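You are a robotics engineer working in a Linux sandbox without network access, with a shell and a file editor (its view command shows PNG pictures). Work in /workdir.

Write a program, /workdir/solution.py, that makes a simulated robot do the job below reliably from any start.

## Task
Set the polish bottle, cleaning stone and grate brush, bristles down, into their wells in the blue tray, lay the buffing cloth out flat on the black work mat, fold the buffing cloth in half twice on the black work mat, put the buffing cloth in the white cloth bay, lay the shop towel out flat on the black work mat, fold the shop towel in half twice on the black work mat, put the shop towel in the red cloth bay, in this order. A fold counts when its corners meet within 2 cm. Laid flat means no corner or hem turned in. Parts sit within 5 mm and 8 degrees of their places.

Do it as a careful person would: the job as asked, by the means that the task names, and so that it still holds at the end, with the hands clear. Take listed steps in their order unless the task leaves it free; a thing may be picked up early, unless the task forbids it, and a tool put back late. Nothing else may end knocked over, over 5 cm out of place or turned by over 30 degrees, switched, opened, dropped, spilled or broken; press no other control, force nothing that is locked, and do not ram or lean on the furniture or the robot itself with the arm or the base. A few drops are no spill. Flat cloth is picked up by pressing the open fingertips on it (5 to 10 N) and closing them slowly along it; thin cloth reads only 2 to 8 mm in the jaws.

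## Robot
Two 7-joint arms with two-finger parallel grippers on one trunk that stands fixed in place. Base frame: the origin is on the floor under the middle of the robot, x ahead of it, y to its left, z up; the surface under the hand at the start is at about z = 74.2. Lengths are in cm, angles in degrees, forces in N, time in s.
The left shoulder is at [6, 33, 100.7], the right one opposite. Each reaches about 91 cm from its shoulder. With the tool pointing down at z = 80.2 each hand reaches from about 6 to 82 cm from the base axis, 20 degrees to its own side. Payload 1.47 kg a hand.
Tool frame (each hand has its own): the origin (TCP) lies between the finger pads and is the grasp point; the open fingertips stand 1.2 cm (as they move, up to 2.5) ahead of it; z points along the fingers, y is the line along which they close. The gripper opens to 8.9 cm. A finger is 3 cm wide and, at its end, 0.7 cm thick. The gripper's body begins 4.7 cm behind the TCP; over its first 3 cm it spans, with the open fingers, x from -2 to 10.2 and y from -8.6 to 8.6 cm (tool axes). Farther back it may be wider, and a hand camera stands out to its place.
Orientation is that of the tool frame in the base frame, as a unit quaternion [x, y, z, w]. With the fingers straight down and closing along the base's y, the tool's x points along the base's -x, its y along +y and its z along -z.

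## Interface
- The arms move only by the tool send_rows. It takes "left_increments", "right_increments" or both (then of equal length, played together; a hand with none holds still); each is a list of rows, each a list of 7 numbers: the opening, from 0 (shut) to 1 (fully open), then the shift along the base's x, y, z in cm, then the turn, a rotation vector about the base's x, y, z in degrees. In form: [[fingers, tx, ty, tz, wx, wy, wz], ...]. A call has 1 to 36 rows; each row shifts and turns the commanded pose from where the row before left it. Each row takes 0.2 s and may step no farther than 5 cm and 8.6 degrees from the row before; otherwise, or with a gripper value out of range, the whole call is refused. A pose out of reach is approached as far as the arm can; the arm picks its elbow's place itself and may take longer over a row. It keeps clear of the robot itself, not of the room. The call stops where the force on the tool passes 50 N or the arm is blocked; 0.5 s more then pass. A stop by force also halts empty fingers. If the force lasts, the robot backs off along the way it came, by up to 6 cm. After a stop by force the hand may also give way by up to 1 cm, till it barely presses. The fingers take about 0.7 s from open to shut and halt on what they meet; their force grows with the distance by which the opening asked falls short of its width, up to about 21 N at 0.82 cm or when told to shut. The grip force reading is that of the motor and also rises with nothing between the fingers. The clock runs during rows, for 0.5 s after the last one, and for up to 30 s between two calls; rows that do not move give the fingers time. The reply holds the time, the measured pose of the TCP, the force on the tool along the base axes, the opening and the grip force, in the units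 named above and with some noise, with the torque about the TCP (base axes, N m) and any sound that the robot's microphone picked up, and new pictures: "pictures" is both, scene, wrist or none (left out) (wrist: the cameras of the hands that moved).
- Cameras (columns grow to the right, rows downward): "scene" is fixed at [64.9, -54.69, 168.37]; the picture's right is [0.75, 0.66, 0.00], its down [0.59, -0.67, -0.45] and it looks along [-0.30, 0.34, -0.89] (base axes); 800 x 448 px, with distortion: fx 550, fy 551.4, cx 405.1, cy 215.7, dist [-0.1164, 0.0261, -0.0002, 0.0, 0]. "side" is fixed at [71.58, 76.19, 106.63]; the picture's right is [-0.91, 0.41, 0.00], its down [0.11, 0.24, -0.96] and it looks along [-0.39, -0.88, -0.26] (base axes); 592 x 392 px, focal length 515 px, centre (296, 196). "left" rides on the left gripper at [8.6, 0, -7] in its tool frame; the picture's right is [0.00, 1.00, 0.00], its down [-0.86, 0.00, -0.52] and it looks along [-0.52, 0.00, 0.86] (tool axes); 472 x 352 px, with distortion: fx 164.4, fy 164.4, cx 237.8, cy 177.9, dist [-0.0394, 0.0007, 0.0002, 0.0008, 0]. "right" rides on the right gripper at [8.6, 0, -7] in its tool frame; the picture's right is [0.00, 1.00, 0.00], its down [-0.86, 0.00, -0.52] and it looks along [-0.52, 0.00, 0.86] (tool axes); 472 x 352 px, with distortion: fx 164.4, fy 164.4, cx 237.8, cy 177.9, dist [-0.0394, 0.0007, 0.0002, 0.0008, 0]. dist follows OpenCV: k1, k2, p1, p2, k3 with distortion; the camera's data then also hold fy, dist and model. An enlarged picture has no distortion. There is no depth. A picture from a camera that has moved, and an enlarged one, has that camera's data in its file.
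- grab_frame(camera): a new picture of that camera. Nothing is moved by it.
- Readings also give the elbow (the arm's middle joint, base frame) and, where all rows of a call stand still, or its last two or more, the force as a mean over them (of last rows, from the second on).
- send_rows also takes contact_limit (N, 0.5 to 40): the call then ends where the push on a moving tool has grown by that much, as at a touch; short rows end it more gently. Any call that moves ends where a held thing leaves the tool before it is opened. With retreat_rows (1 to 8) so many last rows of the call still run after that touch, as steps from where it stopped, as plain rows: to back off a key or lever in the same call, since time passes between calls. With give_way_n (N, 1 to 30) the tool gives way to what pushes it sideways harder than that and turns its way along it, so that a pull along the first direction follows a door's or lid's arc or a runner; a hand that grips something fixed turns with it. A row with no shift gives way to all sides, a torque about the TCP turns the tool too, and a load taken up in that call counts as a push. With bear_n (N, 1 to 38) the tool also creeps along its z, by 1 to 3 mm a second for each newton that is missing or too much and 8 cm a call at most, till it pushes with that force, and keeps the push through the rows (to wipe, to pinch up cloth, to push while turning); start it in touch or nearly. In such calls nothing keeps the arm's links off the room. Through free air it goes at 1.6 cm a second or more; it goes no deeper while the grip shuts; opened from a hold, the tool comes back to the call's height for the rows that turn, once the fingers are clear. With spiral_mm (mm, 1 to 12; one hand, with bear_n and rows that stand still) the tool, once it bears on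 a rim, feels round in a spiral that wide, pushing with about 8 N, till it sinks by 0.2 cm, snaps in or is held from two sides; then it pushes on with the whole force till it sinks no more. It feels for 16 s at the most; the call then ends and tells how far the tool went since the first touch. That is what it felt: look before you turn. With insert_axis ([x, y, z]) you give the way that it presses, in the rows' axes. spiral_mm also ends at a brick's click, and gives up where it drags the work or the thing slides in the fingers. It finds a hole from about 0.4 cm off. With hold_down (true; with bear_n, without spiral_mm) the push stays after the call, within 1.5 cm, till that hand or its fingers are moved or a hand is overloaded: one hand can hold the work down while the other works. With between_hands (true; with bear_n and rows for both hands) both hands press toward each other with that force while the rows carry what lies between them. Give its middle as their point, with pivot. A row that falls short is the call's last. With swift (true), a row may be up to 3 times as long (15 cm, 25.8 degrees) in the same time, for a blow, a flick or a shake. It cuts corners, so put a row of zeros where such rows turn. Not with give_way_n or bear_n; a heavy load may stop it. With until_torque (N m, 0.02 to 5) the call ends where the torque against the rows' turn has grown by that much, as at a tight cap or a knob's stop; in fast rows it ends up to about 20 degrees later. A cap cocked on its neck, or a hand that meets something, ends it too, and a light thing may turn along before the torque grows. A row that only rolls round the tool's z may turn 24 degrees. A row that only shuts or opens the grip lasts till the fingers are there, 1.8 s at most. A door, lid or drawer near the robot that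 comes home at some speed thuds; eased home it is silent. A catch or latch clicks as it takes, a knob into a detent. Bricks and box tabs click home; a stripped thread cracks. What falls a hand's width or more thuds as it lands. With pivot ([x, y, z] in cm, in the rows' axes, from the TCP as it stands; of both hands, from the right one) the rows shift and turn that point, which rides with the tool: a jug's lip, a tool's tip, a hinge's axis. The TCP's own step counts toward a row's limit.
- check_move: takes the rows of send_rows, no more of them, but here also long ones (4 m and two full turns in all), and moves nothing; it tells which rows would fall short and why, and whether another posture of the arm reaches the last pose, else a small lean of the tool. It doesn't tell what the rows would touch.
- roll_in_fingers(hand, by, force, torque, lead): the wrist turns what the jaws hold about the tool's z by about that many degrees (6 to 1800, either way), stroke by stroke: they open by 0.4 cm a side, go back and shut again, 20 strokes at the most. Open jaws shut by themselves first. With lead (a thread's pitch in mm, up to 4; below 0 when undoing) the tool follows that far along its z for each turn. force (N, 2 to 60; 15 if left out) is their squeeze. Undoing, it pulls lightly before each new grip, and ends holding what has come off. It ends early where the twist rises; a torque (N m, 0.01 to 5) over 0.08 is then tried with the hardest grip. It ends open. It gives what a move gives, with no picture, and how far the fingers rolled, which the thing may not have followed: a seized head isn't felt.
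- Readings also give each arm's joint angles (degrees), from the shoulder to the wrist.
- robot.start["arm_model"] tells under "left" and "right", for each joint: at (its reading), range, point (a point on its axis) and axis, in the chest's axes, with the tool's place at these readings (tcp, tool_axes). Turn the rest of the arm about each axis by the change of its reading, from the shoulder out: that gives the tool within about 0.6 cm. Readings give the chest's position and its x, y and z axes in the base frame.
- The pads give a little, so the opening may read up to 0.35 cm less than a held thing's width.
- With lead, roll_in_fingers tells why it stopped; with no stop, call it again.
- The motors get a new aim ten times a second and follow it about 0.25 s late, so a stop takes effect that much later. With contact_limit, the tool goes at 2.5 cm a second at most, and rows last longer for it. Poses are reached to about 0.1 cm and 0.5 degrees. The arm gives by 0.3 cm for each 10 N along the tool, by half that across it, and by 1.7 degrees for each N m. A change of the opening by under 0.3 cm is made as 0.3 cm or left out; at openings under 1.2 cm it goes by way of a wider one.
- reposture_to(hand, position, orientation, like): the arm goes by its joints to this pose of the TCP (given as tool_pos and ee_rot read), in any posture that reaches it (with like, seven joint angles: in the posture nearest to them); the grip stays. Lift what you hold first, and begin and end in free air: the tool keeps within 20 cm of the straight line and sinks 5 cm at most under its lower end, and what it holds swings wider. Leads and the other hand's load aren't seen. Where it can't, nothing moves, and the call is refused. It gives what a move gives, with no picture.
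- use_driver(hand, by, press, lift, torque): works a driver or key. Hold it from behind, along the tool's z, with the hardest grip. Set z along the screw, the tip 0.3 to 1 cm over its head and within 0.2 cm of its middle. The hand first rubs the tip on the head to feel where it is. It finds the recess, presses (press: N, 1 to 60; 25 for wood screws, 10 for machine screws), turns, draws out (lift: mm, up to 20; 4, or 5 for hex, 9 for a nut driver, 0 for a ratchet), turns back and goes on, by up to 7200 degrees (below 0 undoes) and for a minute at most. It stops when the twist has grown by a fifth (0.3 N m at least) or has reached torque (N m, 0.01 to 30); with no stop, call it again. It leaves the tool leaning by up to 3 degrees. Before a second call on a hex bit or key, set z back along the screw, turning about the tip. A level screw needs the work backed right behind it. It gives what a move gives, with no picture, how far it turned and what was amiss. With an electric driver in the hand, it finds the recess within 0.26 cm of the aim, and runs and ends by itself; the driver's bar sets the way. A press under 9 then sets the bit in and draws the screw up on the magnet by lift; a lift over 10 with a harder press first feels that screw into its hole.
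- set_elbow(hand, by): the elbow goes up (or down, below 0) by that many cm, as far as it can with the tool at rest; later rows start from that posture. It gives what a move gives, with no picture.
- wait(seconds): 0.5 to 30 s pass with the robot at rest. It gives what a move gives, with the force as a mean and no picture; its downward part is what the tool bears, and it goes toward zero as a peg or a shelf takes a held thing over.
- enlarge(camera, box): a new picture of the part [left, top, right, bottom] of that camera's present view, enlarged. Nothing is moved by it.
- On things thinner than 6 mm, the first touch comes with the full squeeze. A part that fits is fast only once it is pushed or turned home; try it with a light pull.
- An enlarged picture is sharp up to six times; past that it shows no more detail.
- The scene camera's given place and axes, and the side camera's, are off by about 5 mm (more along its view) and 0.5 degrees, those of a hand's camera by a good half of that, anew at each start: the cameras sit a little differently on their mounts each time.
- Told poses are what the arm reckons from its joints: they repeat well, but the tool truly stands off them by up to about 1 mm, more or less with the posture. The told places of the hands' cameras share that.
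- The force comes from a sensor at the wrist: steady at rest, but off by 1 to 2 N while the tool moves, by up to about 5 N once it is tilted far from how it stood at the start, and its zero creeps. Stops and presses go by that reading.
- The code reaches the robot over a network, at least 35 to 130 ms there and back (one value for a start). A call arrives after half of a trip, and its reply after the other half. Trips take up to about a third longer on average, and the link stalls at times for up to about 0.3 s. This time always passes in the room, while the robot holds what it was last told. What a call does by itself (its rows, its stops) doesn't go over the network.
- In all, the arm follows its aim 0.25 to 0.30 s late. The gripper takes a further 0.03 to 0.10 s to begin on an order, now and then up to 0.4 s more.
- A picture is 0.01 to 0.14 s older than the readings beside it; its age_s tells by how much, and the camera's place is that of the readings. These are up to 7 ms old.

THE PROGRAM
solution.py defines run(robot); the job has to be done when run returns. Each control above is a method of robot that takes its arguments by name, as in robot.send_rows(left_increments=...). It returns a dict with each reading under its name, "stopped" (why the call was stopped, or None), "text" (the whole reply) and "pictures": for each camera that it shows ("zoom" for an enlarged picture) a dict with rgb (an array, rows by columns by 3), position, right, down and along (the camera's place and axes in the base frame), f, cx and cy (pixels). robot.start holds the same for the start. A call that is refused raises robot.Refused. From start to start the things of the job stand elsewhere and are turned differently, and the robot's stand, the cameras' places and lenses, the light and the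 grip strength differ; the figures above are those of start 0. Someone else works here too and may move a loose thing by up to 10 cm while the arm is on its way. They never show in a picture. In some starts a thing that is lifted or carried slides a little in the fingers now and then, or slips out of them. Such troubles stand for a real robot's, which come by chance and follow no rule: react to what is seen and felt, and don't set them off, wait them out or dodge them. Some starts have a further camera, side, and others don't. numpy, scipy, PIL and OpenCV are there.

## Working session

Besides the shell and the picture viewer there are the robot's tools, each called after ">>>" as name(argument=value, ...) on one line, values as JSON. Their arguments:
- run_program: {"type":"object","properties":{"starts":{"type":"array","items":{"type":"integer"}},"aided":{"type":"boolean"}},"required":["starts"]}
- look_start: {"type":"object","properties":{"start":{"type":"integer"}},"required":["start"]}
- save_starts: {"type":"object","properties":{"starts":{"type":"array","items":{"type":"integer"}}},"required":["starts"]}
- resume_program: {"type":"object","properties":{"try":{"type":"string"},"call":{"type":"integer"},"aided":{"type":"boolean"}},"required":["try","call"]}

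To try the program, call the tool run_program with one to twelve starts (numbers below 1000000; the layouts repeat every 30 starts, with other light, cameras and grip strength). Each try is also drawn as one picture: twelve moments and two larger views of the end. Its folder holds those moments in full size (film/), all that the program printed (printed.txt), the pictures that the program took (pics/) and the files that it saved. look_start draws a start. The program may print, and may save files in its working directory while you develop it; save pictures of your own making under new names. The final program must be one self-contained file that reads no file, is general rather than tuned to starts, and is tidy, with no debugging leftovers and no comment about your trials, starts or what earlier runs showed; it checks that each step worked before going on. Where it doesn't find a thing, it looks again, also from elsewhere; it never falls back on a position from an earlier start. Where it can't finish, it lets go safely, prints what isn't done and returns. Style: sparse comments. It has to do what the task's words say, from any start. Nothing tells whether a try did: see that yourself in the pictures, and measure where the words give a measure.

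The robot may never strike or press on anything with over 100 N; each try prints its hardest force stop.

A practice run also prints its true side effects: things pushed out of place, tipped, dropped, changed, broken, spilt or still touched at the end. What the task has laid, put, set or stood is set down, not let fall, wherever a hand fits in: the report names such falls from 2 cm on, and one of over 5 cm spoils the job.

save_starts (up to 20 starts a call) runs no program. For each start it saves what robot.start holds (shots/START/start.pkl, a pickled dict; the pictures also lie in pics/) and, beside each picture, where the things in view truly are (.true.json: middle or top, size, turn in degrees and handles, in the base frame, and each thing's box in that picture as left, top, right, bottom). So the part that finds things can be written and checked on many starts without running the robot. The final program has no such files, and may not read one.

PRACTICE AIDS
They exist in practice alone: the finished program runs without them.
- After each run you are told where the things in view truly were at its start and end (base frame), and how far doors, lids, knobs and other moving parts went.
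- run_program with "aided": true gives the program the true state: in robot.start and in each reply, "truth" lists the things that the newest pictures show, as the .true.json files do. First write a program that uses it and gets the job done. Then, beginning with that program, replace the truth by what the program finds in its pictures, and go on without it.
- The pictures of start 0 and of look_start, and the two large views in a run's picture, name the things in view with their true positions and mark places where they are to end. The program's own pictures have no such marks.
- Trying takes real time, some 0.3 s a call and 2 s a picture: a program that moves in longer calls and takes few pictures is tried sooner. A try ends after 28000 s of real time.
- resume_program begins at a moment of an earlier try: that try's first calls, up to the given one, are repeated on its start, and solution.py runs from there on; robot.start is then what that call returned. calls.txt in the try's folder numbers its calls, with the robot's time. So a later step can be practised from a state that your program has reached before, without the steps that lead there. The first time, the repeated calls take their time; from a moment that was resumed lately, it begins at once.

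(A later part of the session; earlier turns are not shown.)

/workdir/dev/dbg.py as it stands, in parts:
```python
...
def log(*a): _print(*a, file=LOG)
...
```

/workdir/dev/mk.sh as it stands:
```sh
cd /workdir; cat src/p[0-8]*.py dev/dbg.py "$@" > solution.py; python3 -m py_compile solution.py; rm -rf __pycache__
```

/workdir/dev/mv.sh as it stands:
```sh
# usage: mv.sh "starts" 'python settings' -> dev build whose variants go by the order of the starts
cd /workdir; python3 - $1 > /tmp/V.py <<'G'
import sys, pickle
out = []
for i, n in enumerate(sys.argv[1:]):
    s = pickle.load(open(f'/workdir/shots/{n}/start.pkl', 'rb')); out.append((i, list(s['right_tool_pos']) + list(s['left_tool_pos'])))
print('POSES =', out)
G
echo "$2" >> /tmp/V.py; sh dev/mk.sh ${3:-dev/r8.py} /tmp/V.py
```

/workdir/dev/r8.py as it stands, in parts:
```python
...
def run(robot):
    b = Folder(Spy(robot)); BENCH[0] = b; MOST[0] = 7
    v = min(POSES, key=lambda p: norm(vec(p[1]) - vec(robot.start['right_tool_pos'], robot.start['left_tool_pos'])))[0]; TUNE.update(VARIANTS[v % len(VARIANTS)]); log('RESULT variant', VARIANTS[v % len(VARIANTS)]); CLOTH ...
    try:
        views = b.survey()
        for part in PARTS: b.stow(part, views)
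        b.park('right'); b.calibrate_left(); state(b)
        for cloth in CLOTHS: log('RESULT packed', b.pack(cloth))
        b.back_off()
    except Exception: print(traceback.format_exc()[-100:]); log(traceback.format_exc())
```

```bash
cd /workdir; grep -E "RESULT|PRINT|Error|^(unroll|iron|spread)" runs/114_start18/log.txt | cut -c1-200; grep -A8 "^unroll" runs/114_start18/log.txt | cut -c1-250 | head -12
```

```text
RESULT variant {'from': 6.3, 'bear': 10, 'bite': 2.7, 'way': ((1.5, 4.5, 0), (1.8, 1.3, 0)), 'at': 3.9, 'brush': 0.2}
RESULT green flat? #3 open 0.9 top 75.9 [[36.9,14.2,74.3],[37.3,-13.0,74.7],[60.3,-12.0,75.9],[59.4,14.7,75.4]]
RESULT   seen area 682 sides [25.7 28.  25.4 27.6] gaps [0.2 0.4 0.6 0.2] corners [[37.0,-13.3],[62.7,-13.4],[62.3,14.6],[36.9,14.3]]
unroll ([area 682 corners [[37.0, -13.3], [62.7, -13.4], [62.3, 14.6], [36.9, 14.3]] sides [25.7  28.01 25.44 27.62] gaps [0.22 0.43 0.58 0.22]] {1:[2.5  0.06] 2:[2.82 0.12]})
RESULT green flat? #9 open 0.98 top 75.6 [[39.1,15.6,74.3],[37.8,-11.9,74.7],[65.4,-12.4,74.3],[64.5,14.7,74.3]]
RESULT   seen area 751 sides [28.8 27.6 27.5 27.7] gaps [0.2 1.  0.4 0.2] corners [[37.6,-12.1],[66.4,-13.0],[66.5,14.6],[39.0,15.6]]
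unroll ([area 751 corners [[37.6, -12.1], [66.4, -13.0], [66.5, 14.6], [39.0, 15.6]] sides [28.84 27.57 27.47 27.7 ] gaps [0.16 0.96 0.45 0.24]] {1:[ 0.32 -0.56]})
RESULT green flat? #15 open 0.99 top 75.6 [[39.1,15.6,74.3],[37.8,-11.9,74.7],[65.8,-12.9,74.3],[64.5,14.7,74.3]]
RESULT   seen area 753 sides [28.7 27.9 27.4 27.7] gaps [0.2 0.7 0.5 0.3] corners [[37.6,-12.1],[66.2,-13.2],[66.4,14.7],[39.0,15.6]]
spread ([area 753 corners [[37.6, -12.1], [66.2, -13.2], [66.4, 14.7], [39.0, 15.6]] sides [28.7  27.93 27.39 27.74] gaps [0.15 0.68 0.47 0.29]])
RESULT green flat? #37 open 0.98 top 75.6 [[36.1,15.1,74.3],[36.1,-12.5,74.7],[62.4,-12.6,74.3],[62.8,15.2,74.3]]
RESULT   seen area 737 sides [27.  28.1 27.  27.9] gaps [0.1 0.3 0.4 0.2] corners [[35.8,-12.8],[62.8,-13.1],[63.0,15.0],[36.0,15.1]]
iron ([area 737 corners [[35.8, -12.8], [62.8, -13.1], [63.0, 15.0], [36.0, 15.1]] sides [27.01 28.1  27.   27.92] gaps [0.15 0.26 0.42 0.22]])
RESULT green flat? #50 open 1.0 top 75.0 [[35.0,15.4,74.3],[35.1,-12.6,74.7],[62.7,-12.6,74.3],[62.9,15.1,74.3]]
RESULT   seen area 773 sides [28.2 28.1 28.5 28.2] gaps [0.2 0.7 0.5 0.2] corners [[34.8,-12.8],[63.0,-13.1],[63.4,15.0],[34.9,15.5]]
RESULT green flat #51 open 1.0 top 75.0 [[35.0,15.4,74.3],[35.1,-12.6,74.7],[62.7,-12.6,74.3],[62.9,15.1,74.3]]
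RESULT   seen area 773 sides [28.2 28.1 28.5 28.2] gaps [0.2 0.7 0.5 0.2] corners [[34.8,-12.8],[63.0,-13.1],[63.4,15.0],[34.9,15.5]]
RESULT green fold1 #74 [0.3,0.3,1.5] [0.7,0.6,1.2] max 1.6
RESULT   seen area 390 sides [14.3 28.5 14.1 28.2] gaps [0.3 0.4 0.4 0.4] corners [[34.4,-12.6],[48.7,-13.6],[48.9,14.8],[34.8,15.5]]
unroll ([area 682 corners [[37.0, -13.3], [62.7, -13.4], [62.3, 14.6], [36.9, 14.3]] sides [25.7  28.01 25.44 27.62] gaps [0.22 0.43 0.58 0.22]] {1:[2.5  0.06] 2:[2.82 0.12]})
   #5 t440.9 send  l [57.36 12.67 82.62] F[-0.6, 0.3, -0.7] op 0.0 gf 22.6 ey 29 j7 119 J[10, 26, 13, 108, -8] r [ 57.96 -11.78  82.61] F[-0.1, 0.3, 0.1] op 0.0 gf 21.2 ey -26 j7 -70 J[25, 27, -3, 105, 2] 
   #6 t446.1 send  l [64.87 12.93 82.02] F[-0.9, 0.1, -0.3] op 0.0 gf 23.1 ey 28 j7 116 J[11, 39, 10, 88, -8] r [ 64.87 -11.5   82.01] F[-0.3, 0.3, 0.6] op 0.0 gf 20.8 ey -25 j7 -72 J[22, 39, -2, 86, 1] 
inspect ()
   #7 t448.7 send  l [49.83 12.53 94.01] F[-0.8, 0.2, -0.4] op 0.0 gf 21.8 ey 30 j7 116 J[12, 4, 13, 116, -1] r [ 49.9  -11.37  93.98] F[0.1, 0.3, 0.1] op 0.0 gf 20.8 ey -29 j7 -64 J[25, 5, 1, 115, 0] 
   #8 look left
      true [[39.1,15.6,74.3],[37.8,-11.9,74.7],[65.4,-12.4,74.3],[64.5,14.7,74.3]] d [27.5 27.6 27.1 25.4 38.4 37.7] open 0.98 top 75.6
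   #9 look right
 -> inspect [area 751 corners [[37.6, -12.1], [66.4, -13.0], [66.5, 14.6], [39.0, 15.6]] sides [28.84 27.57 27.47 27.7 ] gaps [0.16 0.96 0.45 0.24]]
--
unroll ([area 751 corners [[37.6, -12.1], [66.4, -13.0], [66.5, 14.6], [39.0, 15.6]] sides [28.84 27.57 27.47 27.7 ] gaps [0.16 0.96 0.45 0.24]] {1:[ 0.32 -0.56]})
   #11 t452.1 send  r [ 64.86 -10.57  82.87] F[0.0, 0.3, 0.2] op 0.0 gf 21.1 ey -23 j7 -13 J[28, 39, -9, 85, 7] 
```

```bash
cd /workdir; sed -i "s/MOST\[0\] = 7/MOST[0] = 12/" dev/r8.py; sh dev/mv.sh "3 25 2 9 0 1 4 14 10 15 5 11" "VARIANTS=[dict(n='A'),dict(n='B',way=((1.2,4.5,0),(1.3,1.3,0)))]"; python3 dev/mock.py 2>&1 | tail -3
```

```text
2.121320343559642
None
calls [273]
```

>>> run_program(starts=[3,25,2,9,0,1,4,14,10,15,5,11], aided=true)

```text
start 3: the program ran to its end; ended at 1264 s after 639 calls; force stops 0; side effects: none; picture: runs/115_start3/film.png
truly, at the start (base frame, cm): polish bottle middle [64.3, -3.0, 80.1], turned 178.0 degrees; cleaning stone middle [56.7, 7.2, 76.3], turned 52.0 degrees; grate brush middle [49.4, -6.0, 76.1], turned 103.0 degrees; buffing cloth middle [47.0, 32.6, 74.6], its own corners [[36.5, 46.2, 74.1], [38.3, 19.6, 74.1], [56.9, 19.1, 74.1], [56.5, 45.3, 74.1]], 62% lying open; black work mat top [55.6, -1.1, 74.2], turned -90.0 degrees; white cloth bay top [46.6, -35.3, 74.3], turned -90.0 degrees; shop towel middle [73.2, 37.6, 74.8], its own corners [[62.5, 48.4, 74.1], [64.8, 22.3, 74.1], [86.0, 28.1, 74.1], [80.1, 53.2, 74.1]], 61% lying open; red cloth bay top [64.6, -35.3, 74.3], turned -90.0 degrees; care kit tray middle [55.6, -32.1, 75.5], turned -90.0 degrees
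truly, at the end (base frame, cm): polish bottle middle [43.2, -22.6, 80.3], turned 179.0 degrees; cleaning stone middle [51.9, -22.6, 76.5], turned 90.0 degrees; grate brush middle [65.4, -22.5, 76.3], turned 90.0 degrees; buffing cloth middle [46.9, -33.4, 75.1], its own corners [[40.4, -39.5, 74.8], [41.4, -38.4, 74.4], [40.7, -41.2, 74.8], [41.7, -40.2, 74.8]], 27% lying open; black work mat top [55.6, -1.1, 74.2], turned -90.0 degrees; white cloth bay top [46.9, -35.4, 74.3], turned -90.0 degrees; shop towel middle [59.9, 1.7, 74.5], its own corners [[48.8, 15.9, 74.3], [48.9, -11.7, 74.6], [59.0, -10.7, 75.7], [59.6, 15.4, 75.1]], 67% lying open; red cloth bay top [64.9, -35.3, 74.3], turned -90.0 degrees; care kit tray middle [55.9, -32.1, 75.5], turned -90.0 degrees
buffing cloth: the cloth is not where it was
{cloth.name} is not folded in its bay')
<run_path>.Trouble: the shop towel is not folded in its bay

start 25: the program ran to its end; ended at 696 s after 379 calls; force stops 0; side effects: none; picture: runs/115_start25/film.png
truly, at the start (base frame, cm): polish bottle middle [65.7, 0.3, 80.1], turned -38.0 degrees; cleaning stone middle [46.4, -8.0, 76.3], turned -36.0 degrees; grate brush middle [61.6, -13.2, 76.1], turned -60.0 degrees; buffing cloth middle [47.0, 32.6, 74.6], its own corners [[36.5, 46.2, 74.1], [38.3, 19.6, 74.1], [56.9, 19.1, 74.1], [56.5, 45.3, 74.1]], 62% lying open; black work mat top [55.6, -1.1, 74.2], turned -90.0 degrees; white cloth bay top [46.6, -35.3, 74.3], turned -90.0 degrees; shop towel middle [72.1, 36.2, 74.9], its own corners [[63.5, 48.8, 74.1], [61.0, 22.6, 74.2], [83.1, 24.6, 74.1], [81.7, 50.3, 74.1]], 61% lying open; red cloth bay top [64.6, -35.3, 74.3], turned -90.0 degrees; care kit tray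 middle [55.6, -32.1, 75.5], turned -90.0 degrees
truly, at the end (base frame, cm): polish bottle middle [42.9, -22.5, 80.3], turned -39.0 degrees; cleaning stone middle [51.5, -22.6, 76.5], turned -90.0 degrees; grate brush middle [65.1, -22.5, 76.3], turned -90.0 degrees; buffing cloth middle [46.7, -33.4, 75.1], its own corners [[39.0, -39.1, 74.5], [40.8, -39.0, 74.4], [38.3, -37.6, 74.6], [39.7, -39.4, 74.5]], 24% lying open; black work mat top [55.6, -1.1, 74.2], turned -90.0 degrees; white cloth bay top [46.6, -35.4, 74.3], turned -90.0 degrees; shop towel middle [65.0, -33.6, 75.1], its own corners [[72.2, -40.1, 74.5], [71.8, -38.0, 75.4], [71.8, -40.1, 74.7], [71.9, -40.0, 74.7]], 26% lying open; red cloth bay top [64.6, -35.4, 74.3], turned -90.0 degrees; care kit tray middle [55.6, -32.2, 75.5], turned -90.0 degrees

start 2: the program ran to its end; ended at 744 s after 425 calls; force stops 0; side effects: none; picture: runs/115_start2/film.png
truly, at the start (base frame, cm): polish bottle middle [43.4, 13.4, 80.1], turned 151.0 degrees; cleaning stone middle [55.3, 2.2, 76.3], turned -63.0 degrees; grate brush middle [44.3, -4.5, 76.1], turned -144.0 degrees; buffing cloth middle [35.1, 41.8, 74.6], its own corners [[25.0, 55.5, 74.1], [25.4, 29.5, 74.1], [44.5, 28.0, 74.1], [45.3, 54.0, 74.1]], 62% lying open; black work mat top [45.6, 3.9, 74.2], turned -90.0 degrees; white cloth bay top [36.6, -30.3, 74.3], turned -90.0 degrees; shop towel middle [65.0, 41.6, 74.8], its own corners [[55.4, 53.5, 74.1], [55.0, 27.3, 74.2], [76.9, 30.8, 74.1], [73.5, 56.4, 74.1]], 61% lying open; red cloth bay top [54.6, -30.3, 74.3], turned -90.0 degrees; care kit tray middle [45.6, -27.1, 75.5], turned -90.0 degrees
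truly, at the end (base frame, cm): polish bottle middle [32.8, -17.5, 80.3], turned 163.0 degrees; cleaning stone middle [41.6, -17.5, 76.5], turned -90.0 degrees; grate brush middle [55.0, -17.6, 76.3], turned -91.0 degrees; buffing cloth middle [36.8, -29.0, 74.9], its own corners [[29.8, -34.8, 74.6], [30.8, -35.6, 74.5], [28.4, -34.3, 74.5], [30.2, -35.1, 74.5]], 28% lying open; black work mat top [45.6, 3.9, 74.2], turned -90.0 degrees; white cloth bay top [36.5, -30.3, 74.3], turned -90.0 degrees; shop towel middle [56.8, -28.5, 75.5], its own corners [[57.1, -24.3, 74.5], [59.2, -34.7, 76.2], [60.0, -37.9, 74.5], [58.8, -26.2, 74.5]], 29% lying open; red cloth bay top [54.5, -30.4, 74.3], turned -90.0 degrees; care kit tray middle [45.5, -27.1, 75.5], turned -90.0 degrees
polish bottle: stopped in row 11 (right hand): the held thing left the tool; the commanded pose is now the mea
shop towel: a layer has stayed on the mat

start 9: the program ran to its end; ended at 628 s after 357 calls; force stops 0; side effects: none; picture: runs/115_start9/film.png
truly, at the start (base frame, cm): polish bottle middle [46.0, 8.9, 80.1], turned 34.0 degrees; cleaning stone middle [59.8, 9.8, 76.3], turned 100.0 degrees; grate brush middle [42.6, -1.7, 76.1], turned 109.0 degrees; buffing cloth middle [35.0, 39.1, 74.6], its own corners [[24.5, 52.5, 74.1], [26.0, 26.3, 74.1], [44.7, 25.4, 74.1], [44.8, 51.5, 74.1]], 62% lying open; black work mat top [45.6, 3.9, 74.2], turned -90.0 degrees; white cloth bay top [36.6, -30.3, 74.3], turned -90.0 degrees; shop towel middle [61.6, 38.3, 74.8], its own corners [[51.3, 49.6, 74.1], [52.5, 23.3, 74.2], [74.0, 28.2, 74.1], [69.1, 53.6, 74.1]], 60% lying open; red cloth bay top [54.6, -30.3, 74.3], turned -90.0 degrees; care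 kit tray middle [45.6, -27.1, 75.5], turned -90.0 degrees
truly, at the end (base frame, cm): polish bottle middle [32.8, -17.5, 80.3], turned 34.0 degrees; cleaning stone middle [41.5, -17.5, 76.5], turned 90.0 degrees; grate brush middle [54.9, -17.5, 76.3], turned 90.0 degrees; buffing cloth middle [36.9, -29.3, 75.3], its own corners [[29.7, -34.4, 75.0], [31.3, -34.0, 74.5], [28.7, -35.1, 75.0], [29.7, -34.6, 74.9]], 24% lying open; black work mat top [45.6, 3.9, 74.2], turned -90.0 degrees; white cloth bay top [36.5, -30.3, 74.3], turned -90.0 degrees; shop towel middle [54.9, -28.8, 75.0], its own corners [[61.9, -34.7, 74.5], [61.2, -34.9, 75.3], [60.9, -36.3, 74.5], [62.4, -34.0, 75.5]], 28% lying open; red cloth bay top [54.5, -30.4, 74.3], turned -90.0 degrees; care kit tray middle [45.5, -27.1, 75.5], turned -90.0 degrees

start 0: the program ran to its end; ended at 586 s after 331 calls; force stops 0; side effects: none; picture: runs/115_start0/film.png
truly, at the start (base frame, cm): polish bottle middle [46.0, -0.5, 80.1], turned 168.0 degrees; cleaning stone middle [33.0, -6.5, 76.3], turned -17.0 degrees; grate brush middle [51.1, -21.3, 76.1], turned -60.0 degrees; buffing cloth middle [29.9, 26.3, 74.5], its own corners [[19.6, 39.8, 74.1], [20.8, 13.5, 74.1], [39.4, 12.4, 74.1], [40.0, 38.9, 74.1]], 64% lying open; black work mat top [40.6, -11.1, 74.2], turned -90.0 degrees; white cloth bay top [31.6, -45.3, 74.3], turned -90.0 degrees; shop towel middle [59.6, 26.7, 74.9], its own corners [[54.1, 40.9, 74.1], [45.8, 15.9, 74.2], [67.5, 12.9, 74.1], [72.2, 38.2, 74.1]], 61% lying open; red cloth bay top [49.6, -45.3, 74.3], turned -90.0 degrees; care kit tray middle [40.6, -42.1, 75.5], turned -90.0 degrees
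truly, at the end (base frame, cm): polish bottle middle [27.7, -32.5, 80.3], turned 168.0 degrees; cleaning stone middle [36.5, -32.5, 76.5], turned -90.0 degrees; grate brush middle [50.0, -32.6, 76.3], turned -90.0 degrees; buffing cloth middle [30.9, -44.7, 75.0], its own corners [[24.3, -50.8, 74.9], [24.9, -49.3, 74.5], [22.8, -50.6, 75.4], [25.1, -51.0, 74.6]], 27% lying open; black work mat top [40.6, -11.1, 74.2], turned -90.0 degrees; white cloth bay top [31.6, -45.3, 74.3], turned -90.0 degrees; shop towel middle [50.0, -45.4, 75.0], its own corners [[56.5, -52.7, 74.5], [56.4, -50.5, 75.1], [55.5, -53.2, 74.5], [56.0, -52.3, 74.7]], 27% lying open; red cloth bay top [49.6, -45.3, 74.3], turned -90.0 degrees; care kit tray middle [40.6, -42.1, 75.5], turned -90.0 degrees; polish carton middle [80.2, 34.1, 80.5], turned -88.0 degrees; gas valve middle [46.2, 76.1, 77.1], turned -90.0 degrees

start 1: the program ran to its end; ended at 607 s after 344 calls; force stops 0; side effects: none; picture: runs/115_start1/film.png
truly, at the start (base frame, cm): polish bottle middle [43.7, 3.0, 80.1], turned -26.0 degrees; cleaning stone middle [37.0, -5.3, 76.3], turned 163.0 degrees; grate brush middle [52.6, -4.1, 76.1], turned 173.0 degrees; buffing cloth middle [30.0, 30.7, 74.5], its own corners [[19.8, 44.4, 74.1], [20.4, 18.2, 74.1], [39.2, 16.7, 74.1], [40.4, 42.9, 74.1]], 64% lying open; black work mat top [40.6, -1.1, 74.2], turned -90.0 degrees; white cloth bay top [31.6, -35.3, 74.3], turned -90.0 degrees; shop towel middle [53.9, 38.5, 74.8], its own corners [[45.8, 51.4, 74.1], [42.3, 25.4, 74.1], [64.4, 26.4, 74.1], [64.1, 52.2, 74.1]], 61% lying open; red cloth bay top [49.6, -35.3, 74.3], turned -90.0 degrees; care kit tray middle [40.6, -32.1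, 75.5], turned -90.0 degrees; polish carton middle [80.2, 44.1, 80.5], turned -88.0 degrees
truly, at the end (base frame, cm): polish bottle middle [27.9, -22.6, 80.3], turned -21.0 degrees; cleaning stone middle [36.6, -22.5, 76.5], turned 90.0 degrees; grate brush middle [50.1, -22.5, 76.3], turned 90.0 degrees; buffing cloth middle [31.4, -34.2, 75.1], its own corners [[24.6, -39.4, 74.9], [25.0, -39.9, 74.5], [22.9, -39.8, 75.5], [24.8, -39.9, 74.7]], 26% lying open; black work mat top [40.6, -1.1, 74.2], turned -90.0 degrees; white cloth bay top [31.6, -35.3, 74.3], turned -90.0 degrees; shop towel middle [52.6, -35.8, 76.1], its own corners [[52.6, -32.0, 74.5], [56.5, -40.5, 76.3], [58.3, -39.3, 76.3], [51.4, -35.8, 74.5]], 18% lying open; red cloth bay top [49.6, -35.3, 74.3], turned -90.0 degrees; care kit tray middle [40.6, -32.1, 75.5], turned -90.0 degrees; polish carton middle [80.2, 44.1, 80.5], turned -88.0 degrees
cleaning stone: stopped in row 1 (right hand): the held thing left the tool; the commanded pose is now the mea

start 4: the program ran to its end; ended at 352 s after 206 calls; force stops 0; side effects: none; picture: runs/115_start4/film.png
truly, at the start (base frame, cm): polish bottle middle [56.8, -22.2, 80.1], turned -102.0 degrees; cleaning stone middle [62.2, -15.7, 76.3], turned 70.0 degrees; grate brush middle [44.0, -12.4, 76.1], turned -144.0 degrees; buffing cloth middle [40.4, 25.0, 74.6], its own corners [[29.4, 38.0, 74.1], [31.9, 11.9, 74.1], [50.7, 11.8, 74.1], [49.8, 37.8, 74.1]], 62% lying open; black work mat top [50.6, -11.1, 74.2], turned -90.0 degrees; white cloth bay top [41.6, -45.3, 74.3], turned -90.0 degrees; shop towel middle [66.2, 22.2, 74.8], its own corners [[58.3, 35.3, 74.1], [54.2, 9.5, 74.2], [76.5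, 10.0, 74.1], [76.7, 35.6, 74.1]], 61% lying open; red cloth bay top [59.6, -45.3, 74.3], turned -90.0 degrees; care kit tray middle [50.6, -42.1, 75.5], turned -90.0 degrees
truly, at the end (base frame, cm): polish bottle middle [37.8, -32.6, 80.3], turned -103.0 degrees; cleaning stone middle [46.5, -32.6, 76.5], turned 90.0 degrees; grate brush middle [60.1, -32.6, 76.4], turned -91.0 degrees; buffing cloth middle [41.5, -8.9, 74.5], its own corners [[35.1, 5.3, 74.3], [34.9, -20.0, 74.2], [35.1, -21.5, 76.0], [34.9, 4.6, 75.4]], 51% lying open; black work mat top [50.6, -11.1, 74.2], turned -90.0 degrees; white cloth bay top [41.6, -45.3, 74.3], turned -90.0 degrees; shop towel middle [66.2, 22.2, 74.8], its own corners [[58.3, 35.3, 74.1], [54.2, 9.5, 74.2], [76.5, 10.0, 74.1], [76.7, 35.6, 74.1]], 61% lying open; red cloth bay top [59.6, -45.3, 74.3], turned -90.0 degrees; care kit tray middle [50.6, -42.1, 75.5], turned -90.0 degrees
buffing cloth: the two layers are not both in the fingers
buffing cloth: the two layers are not both in the fingers
buffing cloth: the cloth is not where it was

start 14: the program ran to its end; ended at 1022 s after 534 calls; force stops 3, the hardest at 50 N; side effects: none; picture: runs/115_start14/film.png
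truly, at the start (base frame, cm): polish bottle middle [48.1, -0.5, 80.1], turned 104.0 degrees; cleaning stone middle [65.7, -17.7, 76.3], turned -140.0 degrees; grate brush middle [50.8, -12.7, 76.1], turned -134.0 degrees; buffing cloth middle [42.0, 27.6, 74.6], its own corners [[31.5, 41.2, 74.1], [33.3, 14.6, 74.1], [51.9, 14.1, 74.1], [51.5, 40.3, 74.1]], 62% lying open; black work mat top [50.6, -6.1, 74.2], turned -90.0 degrees; white cloth bay top [41.6, -40.3, 74.3], turned -90.0 degrees; shop towel middle [67.3, 32.7, 74.9], its own corners [[59.7, 45.9, 74.1], [55.0, 20.2, 74.2], [77.2, 20.3, 74.1], [78.0, 45.9, 74.1]], 61% lying open; red cloth bay top [59.6, -40.3, 74.3], turned -90.0 degrees; care kit tray middle [50.6, -37.1, 75.5], turned -90.0 degrees
truly, at the end (base frame, cm): polish bottle middle [38.3, -27.7, 80.3], turned 104.0 degrees; cleaning stone middle [47.1, -27.7, 76.5], turned -89.0 degrees; grate brush middle [60.5, -27.5, 76.3], turned -89.0 degrees; buffing cloth middle [42.1, -39.4, 74.9], its own corners [[35.3, -45.3, 74.9], [35.7, -46.0, 74.5], [33.5, -44.7, 74.7], [35.3, -45.5, 74.5]], 28% lying open; black work mat top [50.6, -6.1, 74.2], turned -90.0 degrees; white cloth bay top [42.2, -40.4, 74.3], turned -89.0 degrees; shop towel middle [57.6, -1.9, 74.8], its own corners [[52.3, 15.5, 74.2], [44.0, -10.6, 74.6], [61.0, -17.7, 74.6], [56.9, 9.1, 74.4]], 58% lying open; red cloth bay top [60.2, -40.3, 74.3], turned -89.0 degrees; care kit tray middle [51.1, -37.1, 75.5], turned -89.0 degrees
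shop towel: the cloth is not where it was
shop towel: stopped in row 22 (right hand): the force on the tool passed its limit at 50 N (the readings are f
shop towel: stopped in row 22 (right hand): the force on the tool passed its limit at 50 N (the readings are f

start 10: the program ran to its end; ended at 1168 s after 589 calls; force stops 1, the hardest at 50 N; side effects: none; picture: runs/115_start10/film.png
truly, at the start (base frame, cm): polish bottle middle [54.4, -2.2, 80.1], turned -38.0 degrees; cleaning stone middle [45.6, -12.7, 76.3], turned -79.0 degrees; grate brush middle [68.0, 2.0, 76.1], turned 46.0 degrees; buffing cloth middle [39.8, 32.7, 74.6], its own corners [[29.5, 46.2, 74.1], [30.7, 20.0, 74.1], [49.5, 19.0, 74.1], [49.7, 45.1, 74.1]], 63% lying open; black work mat top [50.6, -1.1, 74.2], turned -90.0 degrees; white cloth bay top [41.6, -35.3, 74.3], turned -90.0 degrees; shop towel middle [64.3, 35.2, 74.9], its own corners [[55.5, 47.7, 74.1], [53.2, 21.6, 74.2], [75.3, 23.6, 74.1], [73.8, 49.3, 74.1]], 61% lying open; red cloth bay top [59.6, -35.3, 74.3], turned -90.0 degrees; care kit tray middle [50.6, -32.1, 75.5], turned -90.0 degrees
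truly, at the end (base frame, cm): polish bottle middle [38.0, -22.5, 80.3], turned -38.0 degrees; cleaning stone middle [46.8, -22.5, 76.5], turned -89.0 degrees; grate brush middle [60.3, -22.5, 76.3], turned 91.0 degrees; buffing cloth middle [41.9, -33.7, 74.9], its own corners [[35.4, -39.8, 75.0], [35.6, -39.8, 74.4], [33.4, -39.6, 74.5], [35.6, -39.9, 74.8]], 27% lying open; black work mat top [50.6, -1.1, 74.2], turned -90.0 degrees; white cloth bay top [42.0, -35.4, 74.3], turned -90.0 degrees; shop towel middle [59.2, 4.2, 74.7], its own corners [[54.0, 21.3, 74.1], [46.9, -3.9, 74.7], [64.4, -11.1, 74.3], [52.5, 12.2, 74.3]], 55% lying open; red cloth bay top [60.0, -35.3, 74.3], turned -90.0 degrees; care kit tray middle [50.9, -32.1, 75.5], turned -90.0 degrees; polish carton middle [90.2, 44.1, 80.5], turned -88.0 degrees
shop towel: the cloth is not where it was
shop towel: stopped in row 22 (left hand): the force on the tool passed its limit at 50 N (the readings are fr
shop towel: the cloth is not where it was

start 15: the program ran to its end; ended at 989 s after 506 calls; force stops 0; side effects: none; picture: runs/115_start15/film.png
truly, at the start (base frame, cm): polish bottle middle [43.8, -10.1, 80.1], turned 174.0 degrees; cleaning stone middle [41.4, -3.0, 76.3], turned -124.0 degrees; grate brush middle [55.3, -4.0, 76.1], turned -67.0 degrees; buffing cloth middle [35.2, 33.0, 74.6], its own corners [[24.3, 46.2, 74.1], [26.6, 19.9, 74.1], [45.3, 19.6, 74.1], [44.7, 45.7, 74.1]], 63% lying open; black work mat top [45.6, -1.1, 74.2], turned -90.0 degrees; white cloth bay top [36.6, -35.3, 74.3], turned -90.0 degrees; shop towel middle [64.2, 35.2, 74.9], its own corners [[59.2, 49.6, 74.1], [49.9, 25.0, 74.2], [71.7, 21.1, 74.1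], [77.2, 46.3, 74.1]], 61% lying open; red cloth bay top [54.6, -35.3, 74.3], turned -90.0 degrees; care kit tray middle [45.6, -32.1, 75.5], turned -90.0 degrees
truly, at the end (base frame, cm): polish bottle middle [33.2, -22.7, 80.3], turned 174.0 degrees; cleaning stone middle [41.9, -22.6, 76.5], turned -89.0 degrees; grate brush middle [55.3, -22.4, 76.3], turned -89.0 degrees; buffing cloth middle [36.4, -34.0, 75.0], its own corners [[28.8, -39.3, 74.5], [28.9, -34.8, 74.5], [28.3, -36.4, 76.7], [29.5, -40.3, 74.5]], 27% lying open; black work mat top [45.6, -1.1, 74.2], turned -90.0 degrees; white cloth bay top [37.0, -35.4, 74.3], turned -90.0 degrees; shop towel middle [53.2, 0.9, 74.4], its own corners [[38.4, 13.6, 74.3], [41.5, -13.9, 74.7], [58.6, -11.0, 74.3], [62.0, 14.6, 75.0]], 84% lying open; red cloth bay top [55.0, -35.2, 74.3], turned -90.0 degrees; care kit tray middle [46.0, -32.1, 75.5], turned -90.0 degrees; polish carton middle [85.2, 44.1, 80.5], turned -88.0 degrees
shop towel: the cloth is not in the fingers
{cloth.name} is not folded in its bay')
<run_path>.Trouble: the shop towel is not folded in its bay

start 5: the program ran to its end; ended at 663 s after 384 calls; force stops 0; side effects: none; picture: runs/115_start5/film.png
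truly, at the start (base frame, cm): polish bottle middle [43.4, 4.6, 80.1], turned 37.0 degrees; cleaning stone middle [28.2, -13.1, 76.3], turned -147.0 degrees; grate brush middle [45.6, -7.5, 76.1], turned 125.0 degrees; buffing cloth middle [30.2, 28.8, 74.6], its own corners [[19.6, 42.2, 74.1], [21.3, 15.9, 74.1], [40.1, 15.3, 74.1], [39.9, 41.4, 74.1]], 63% lying open; black work mat top [40.6, -6.1, 74.2], turned -90.0 degrees; white cloth bay top [31.6, -40.3, 74.3], turned -90.0 degrees; shop towel middle [58.7, 27.5, 74.8], its own corners [[49.0, 39.3, 74.1], [48.8, 13.2, 74.1], [70.7, 16.9, 74.1], [67.1, 42.4, 74.1]], 60% lying open; red cloth bay top [49.6, -40.3, 74.3], turned -90.0 degrees; care kit tray middle [40.6, -37.1, 75.5], turned -90.0 degrees
truly, at the end (base frame, cm): polish bottle middle [27.7, -27.5, 80.3], turned 36.0 degrees; cleaning stone middle [36.3, -27.6, 76.5], turned 90.0 degrees; grate brush middle [49.9, -27.7, 76.3], turned 89.0 degrees; buffing cloth middle [31.9, -39.3, 74.8], its own corners [[24.8, -44.9, 74.7], [26.0, -46.1, 74.5], [23.5, -45.3, 74.5], [25.2, -44.9, 74.7]], 28% lying open; black work mat top [40.6, -6.1, 74.2], turned -90.0 degrees; white cloth bay top [31.3, -40.3, 74.3], turned -90.0 degrees; shop towel middle [49.5, -39.8, 75.0], its own corners [[56.5, -46.0, 74.7], [55.1, -46.7, 75.4], [55.7, -47.7, 74.7], [55.7, -46.1, 74.7]], 27% lying open; red cloth bay top [49.3, -40.4, 74.3], turned -90.0 degrees; care kit tray middle [40.3, -37.1, 75.5], turned -90.0 degrees; polish carton middle [80.2, 39.1, 80.5], turned -88.0 degrees
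grate brush: stopped in row 10 (right hand): the held thing left the tool; the commanded pose is now the measu
grate brush: stopped in row 3 (right hand): the held thing left the tool; the commanded pose is now the measur
shop towel: the cloth is not in the fingers

start 11: the program ran to its end; ended at 635 s after 367 calls; force stops 0; side effects: none; picture: runs/115_start11/film.png
truly, at the start (base frame, cm): polish bottle middle [68.6, 0.9, 80.1], turned -104.0 degrees; cleaning stone middle [51.9, 8.5, 76.3], turned 107.0 degrees; grate brush middle [43.6, 2.1, 76.1], turned -6.0 degrees; buffing cloth middle [47.0, 32.6, 74.6], its own corners [[36.5, 46.2, 74.1], [38.3, 19.6, 74.1], [56.9, 19.1, 74.1], [56.5, 45.3, 74.1]], 62% lying open; black work mat top [55.6, -1.1, 74.2], turned -90.0 degrees; white cloth bay top [46.6, -35.3, 74.3], turned -90.0 degrees; shop towel middle [70.9, 32.0, 74.8], its own corners [[63.9, 45.5, 74.1], [58.3, 20.0, 74.2], [80.6, 19.3, 74.1], [82.1, 44.9, 74.1]], 61% lying open; red cloth bay top [64.6, -35.3, 74.3], turned -90.0 degrees; care kit tray middle [55.6, -32.1, 75.5], turned -90.0 degrees
truly, at the end (base frame, cm): polish bottle middle [42.8, -22.4, 80.3], turned -104.0 degrees; cleaning stone middle [51.6, -22.6, 76.5], turned 90.0 degrees; grate brush middle [65.1, -22.5, 76.3], turned -90.0 degrees; buffing cloth middle [47.2, -33.4, 75.2], its own corners [[39.3, -38.7, 74.5], [41.0, -36.9, 74.4], [40.2, -35.4, 75.0], [40.0, -38.6, 74.5]], 25% lying open; black work mat top [55.6, -1.1, 74.2], turned -90.0 degrees; white cloth bay top [46.5, -35.3, 74.3], turned -90.0 degrees; shop towel middle [65.0, -32.7, 75.3], its own corners [[71.0, -39.9, 74.5], [72.3, -36.3, 74.9], [70.9,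 -39.5, 74.7], [71.3, -37.6, 74.7]], 24% lying open; red cloth bay top [64.5, -35.3, 74.3], turned -90.0 degrees; care kit tray middle [55.5, -32.1, 75.5], turned -90.0 degrees
```

```bash
cd /workdir; cat > dev/seq.sh <<'E'
for d in /workdir/runs/$1_start*; do echo -n "$(basename $d): "; grep -E "^(spread|iron|fetch|first_fold|second_fold|put_away|withdraw|unroll|pack|settle)|PRINT" $d/log.txt | awk '/^spread/{printf "S"; next} /^unroll/{printf "u";next} /^settle/{printf "s";next} /^iron/{printf "i";next} /^fetch/{printf "f";next} /^first/{printf "1";next} /^second/{printf "2";next} /^put/{printf "P";next} /^withdraw/{printf "w";next} /^pack/{printf " | ";next} /PRINT/{printf "!"}'; echo; done
E
sh dev/seq.sh 115; python3 dev/tb.py 115 yellow v,fold2,closed,bay,square; python3 dev/tb.py 115 green v,fold2,closed,bay,square
```

```text
115_start0:  | Si12Ps | fSui12Ps
115_start1: ! | Si12Ps | fSi12Ps
115_start10:  | Si12Ps | ffSuSSSSSSSSSSSSSSSS!wS!wSS!wS!
115_start11:  | ffSi12Ps | ffffSi12Ps
115_start14:  | Si12Ps | ffSuuSSSSSSSSSSS!wS!wS!wSS!wS!wS!w!
115_start15:  | Si12Ps | fffS!wSSuSuSuSSuSuSuSSSSSu!
115_start2: ! | fSi12Ps | fffSuSi12!w2Ps
115_start25:  | ffSi12Ps | fffSuSi12Ps
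115_start3:  | ffSi12P!wPs | ffffSSSSSSSSSSSSSSSSSSSS!
115_start4:  | Si12!w2!w2!w2!w2!w2!w!
115_start5: !! | Si12Ps | fSS!wi12Ps
115_start9:  | Si12Ps | fffSuui12Ps
 0 A fol(4,-8,13|7,2,10|-6,-3)1.7 C0.26 bay(-11,-16,-6|2,5,4|6,-14)2.7 squ(-15,-5,-4|-1,16,5|2,-7)2.7
 1 B,((1.2, 4.5, 0), (1.3, 1.3, 0)) fol(1,0,14|7,9,9|-3,0)1.6 C0.23 bay(5,-14,-5|5,7,6|5,-7)2.4 squ(5,-4,-4|4,17,7|5,-2)2.4
 2 A fol(-2,-4,12|1,1,10|-7,-1)1.3 C0.36 bay(10,-19,0|-3,6,0|4,-10)2.8 squ(8,-9,-1|-5,15,-1|3,-3)2.7
 3 A fol(13,-12,16|7,2,7|0,-7)2.4 squ(3,6,17|-2,8,6|7,0)1.8 fol(6,-3,17|8,2,6|0,-7)1.8 C0.32 bay(-10,-18,-1|22,-7,3|11,-17)3.4 squ(-11,-10,-4|17,-3,0|7,-13)2.9
 4 A
 5 A fol(-2,-3,14|3,5,10|-5,-4)1.5 C0.27 bay(16,-24,-3|8,1,-3|3,-11)2.9 squ(12,-13,-2|5,12,-2|0,-5)2.6
 9 B,((1.2, 4.5, 0), (1.3, 1.3, 0)) fol(-4,-7,13|1,6,9|1,-7)1.5 C0.31 bay(-3,-27,-3|8,0,1|2,-8)2.9 squ(-5,-16,-5|6,10,0|1,0)2.9
10 A fol(0,-4,13|4,3,8|-4,-4)1.4 C0.29 bay(1,-13,-2|-1,10,-1|1,-9)2.3 squ(0,-2,-6|-2,20,-5|1,-2)2.2
11 B,((1.2, 4.5, 0), (1.3, 1.3, 0)) fol(3,-8,14|1,6,6|2,-8)1.6 C0.37 bay(-18,-23,-1|-35,-20,3|0,-13)4.0 squ(-19,-17,-3|-34,-9,3|-1,-8)3.5
14 B,((1.2, 4.5, 0), (1.3, 1.3, 0)) fol(2,-8,13|9,-3,9|-1,-3)1.5 C0.23 bay(9,-13,-1|-4,9,1|4,-8)2.6 squ(7,-4,-4|-6,18,-2|2,0)2.6
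15 B,((1.2, 4.5, 0), (1.3, 1.3, 0)) fol(5,-11,14|11,-2,11|-3,-2)1.8 C0.19 bay(-42,-4,-15|-34,6,14|8,-11)5.4 squ(-45,-1,0|-29,5,22|10,-7)5.5
25 B,((1.2, 4.5, 0), (1.3, 1.3, 0)) fol(-5,-2,13|-3,5,11|-5,-5)1.4 C0.37 bay(-2,-22,0|-16,3,1|2,-12)2.9 squ(-2,-16,0|-16,8,1|2,-6)2.8
 0 A fol(1,-15,5|-4,5,0|3,-7)2.1 C0.35 bay(21,-13,6|-5,-15,2|4,-7)2.6 squ(22,-1,6|-5,-10,0|4,-5)2.9
 1 B,((1.2, 4.5, 0), (1.3, 1.3, 0)) fol(4,2,7|6,13,-1|11,-4)1.8 C0.2 bay(-84,26,44|-71,43,23|-38,-15)9.8 squ(-85,39,18|-73,57,18|-38,-12)9.5
 2 A fol(-13,9,11|-9,29,-2|7,-13)4.6 C0.68 bay(-100,15,22|-137,24,0|-20,17)13.9 squ(-104,21,17|-136,29,0|-19,17)13.9
 3 A
 4 A
 5 A fol(-12,10,8|-13,23,7|-2,2)2.7 C0.34 bay(-8,-26,6|-19,-14,4|-2,-10)2.8 squ(-7,-14,7|-17,-8,0|-1,-8)1.9
 9 B,((1.2, 4.5, 0), (1.3, 1.3, 0)) fol(-3,1,6|-6,14,-2|9,-9)2.9 C0.6 bay(-4,-20,11|-16,-23,0|3,-7)2.8 squ(-2,-7,8|-16,-10,0|7,5)2.9
10 A
11 B,((1.2, 4.5, 0), (1.3, 1.3, 0)) fol(3,-10,7|-13,20,7|6,-7)3.4 C0.48 bay(34,2,8|5,-1,2|23,3)3.5 squ(36,13,4|4,-1,2|23,3)3.8
14 B,((1.2, 4.5, 0), (1.3, 1.3, 0))
15 B,((1.2, 4.5, 0), (1.3, 1.3, 0))
25 B,((1.2, 4.5, 0), (1.3, 1.3, 0)) fol(-11,1,6|-6,7,1|-3,3)1.3 C0.37 bay(19,-16,8|-1,-8,3|0,-8)2.6 squ(21,-4,9|0,-4,2|1,-3)2.3
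```

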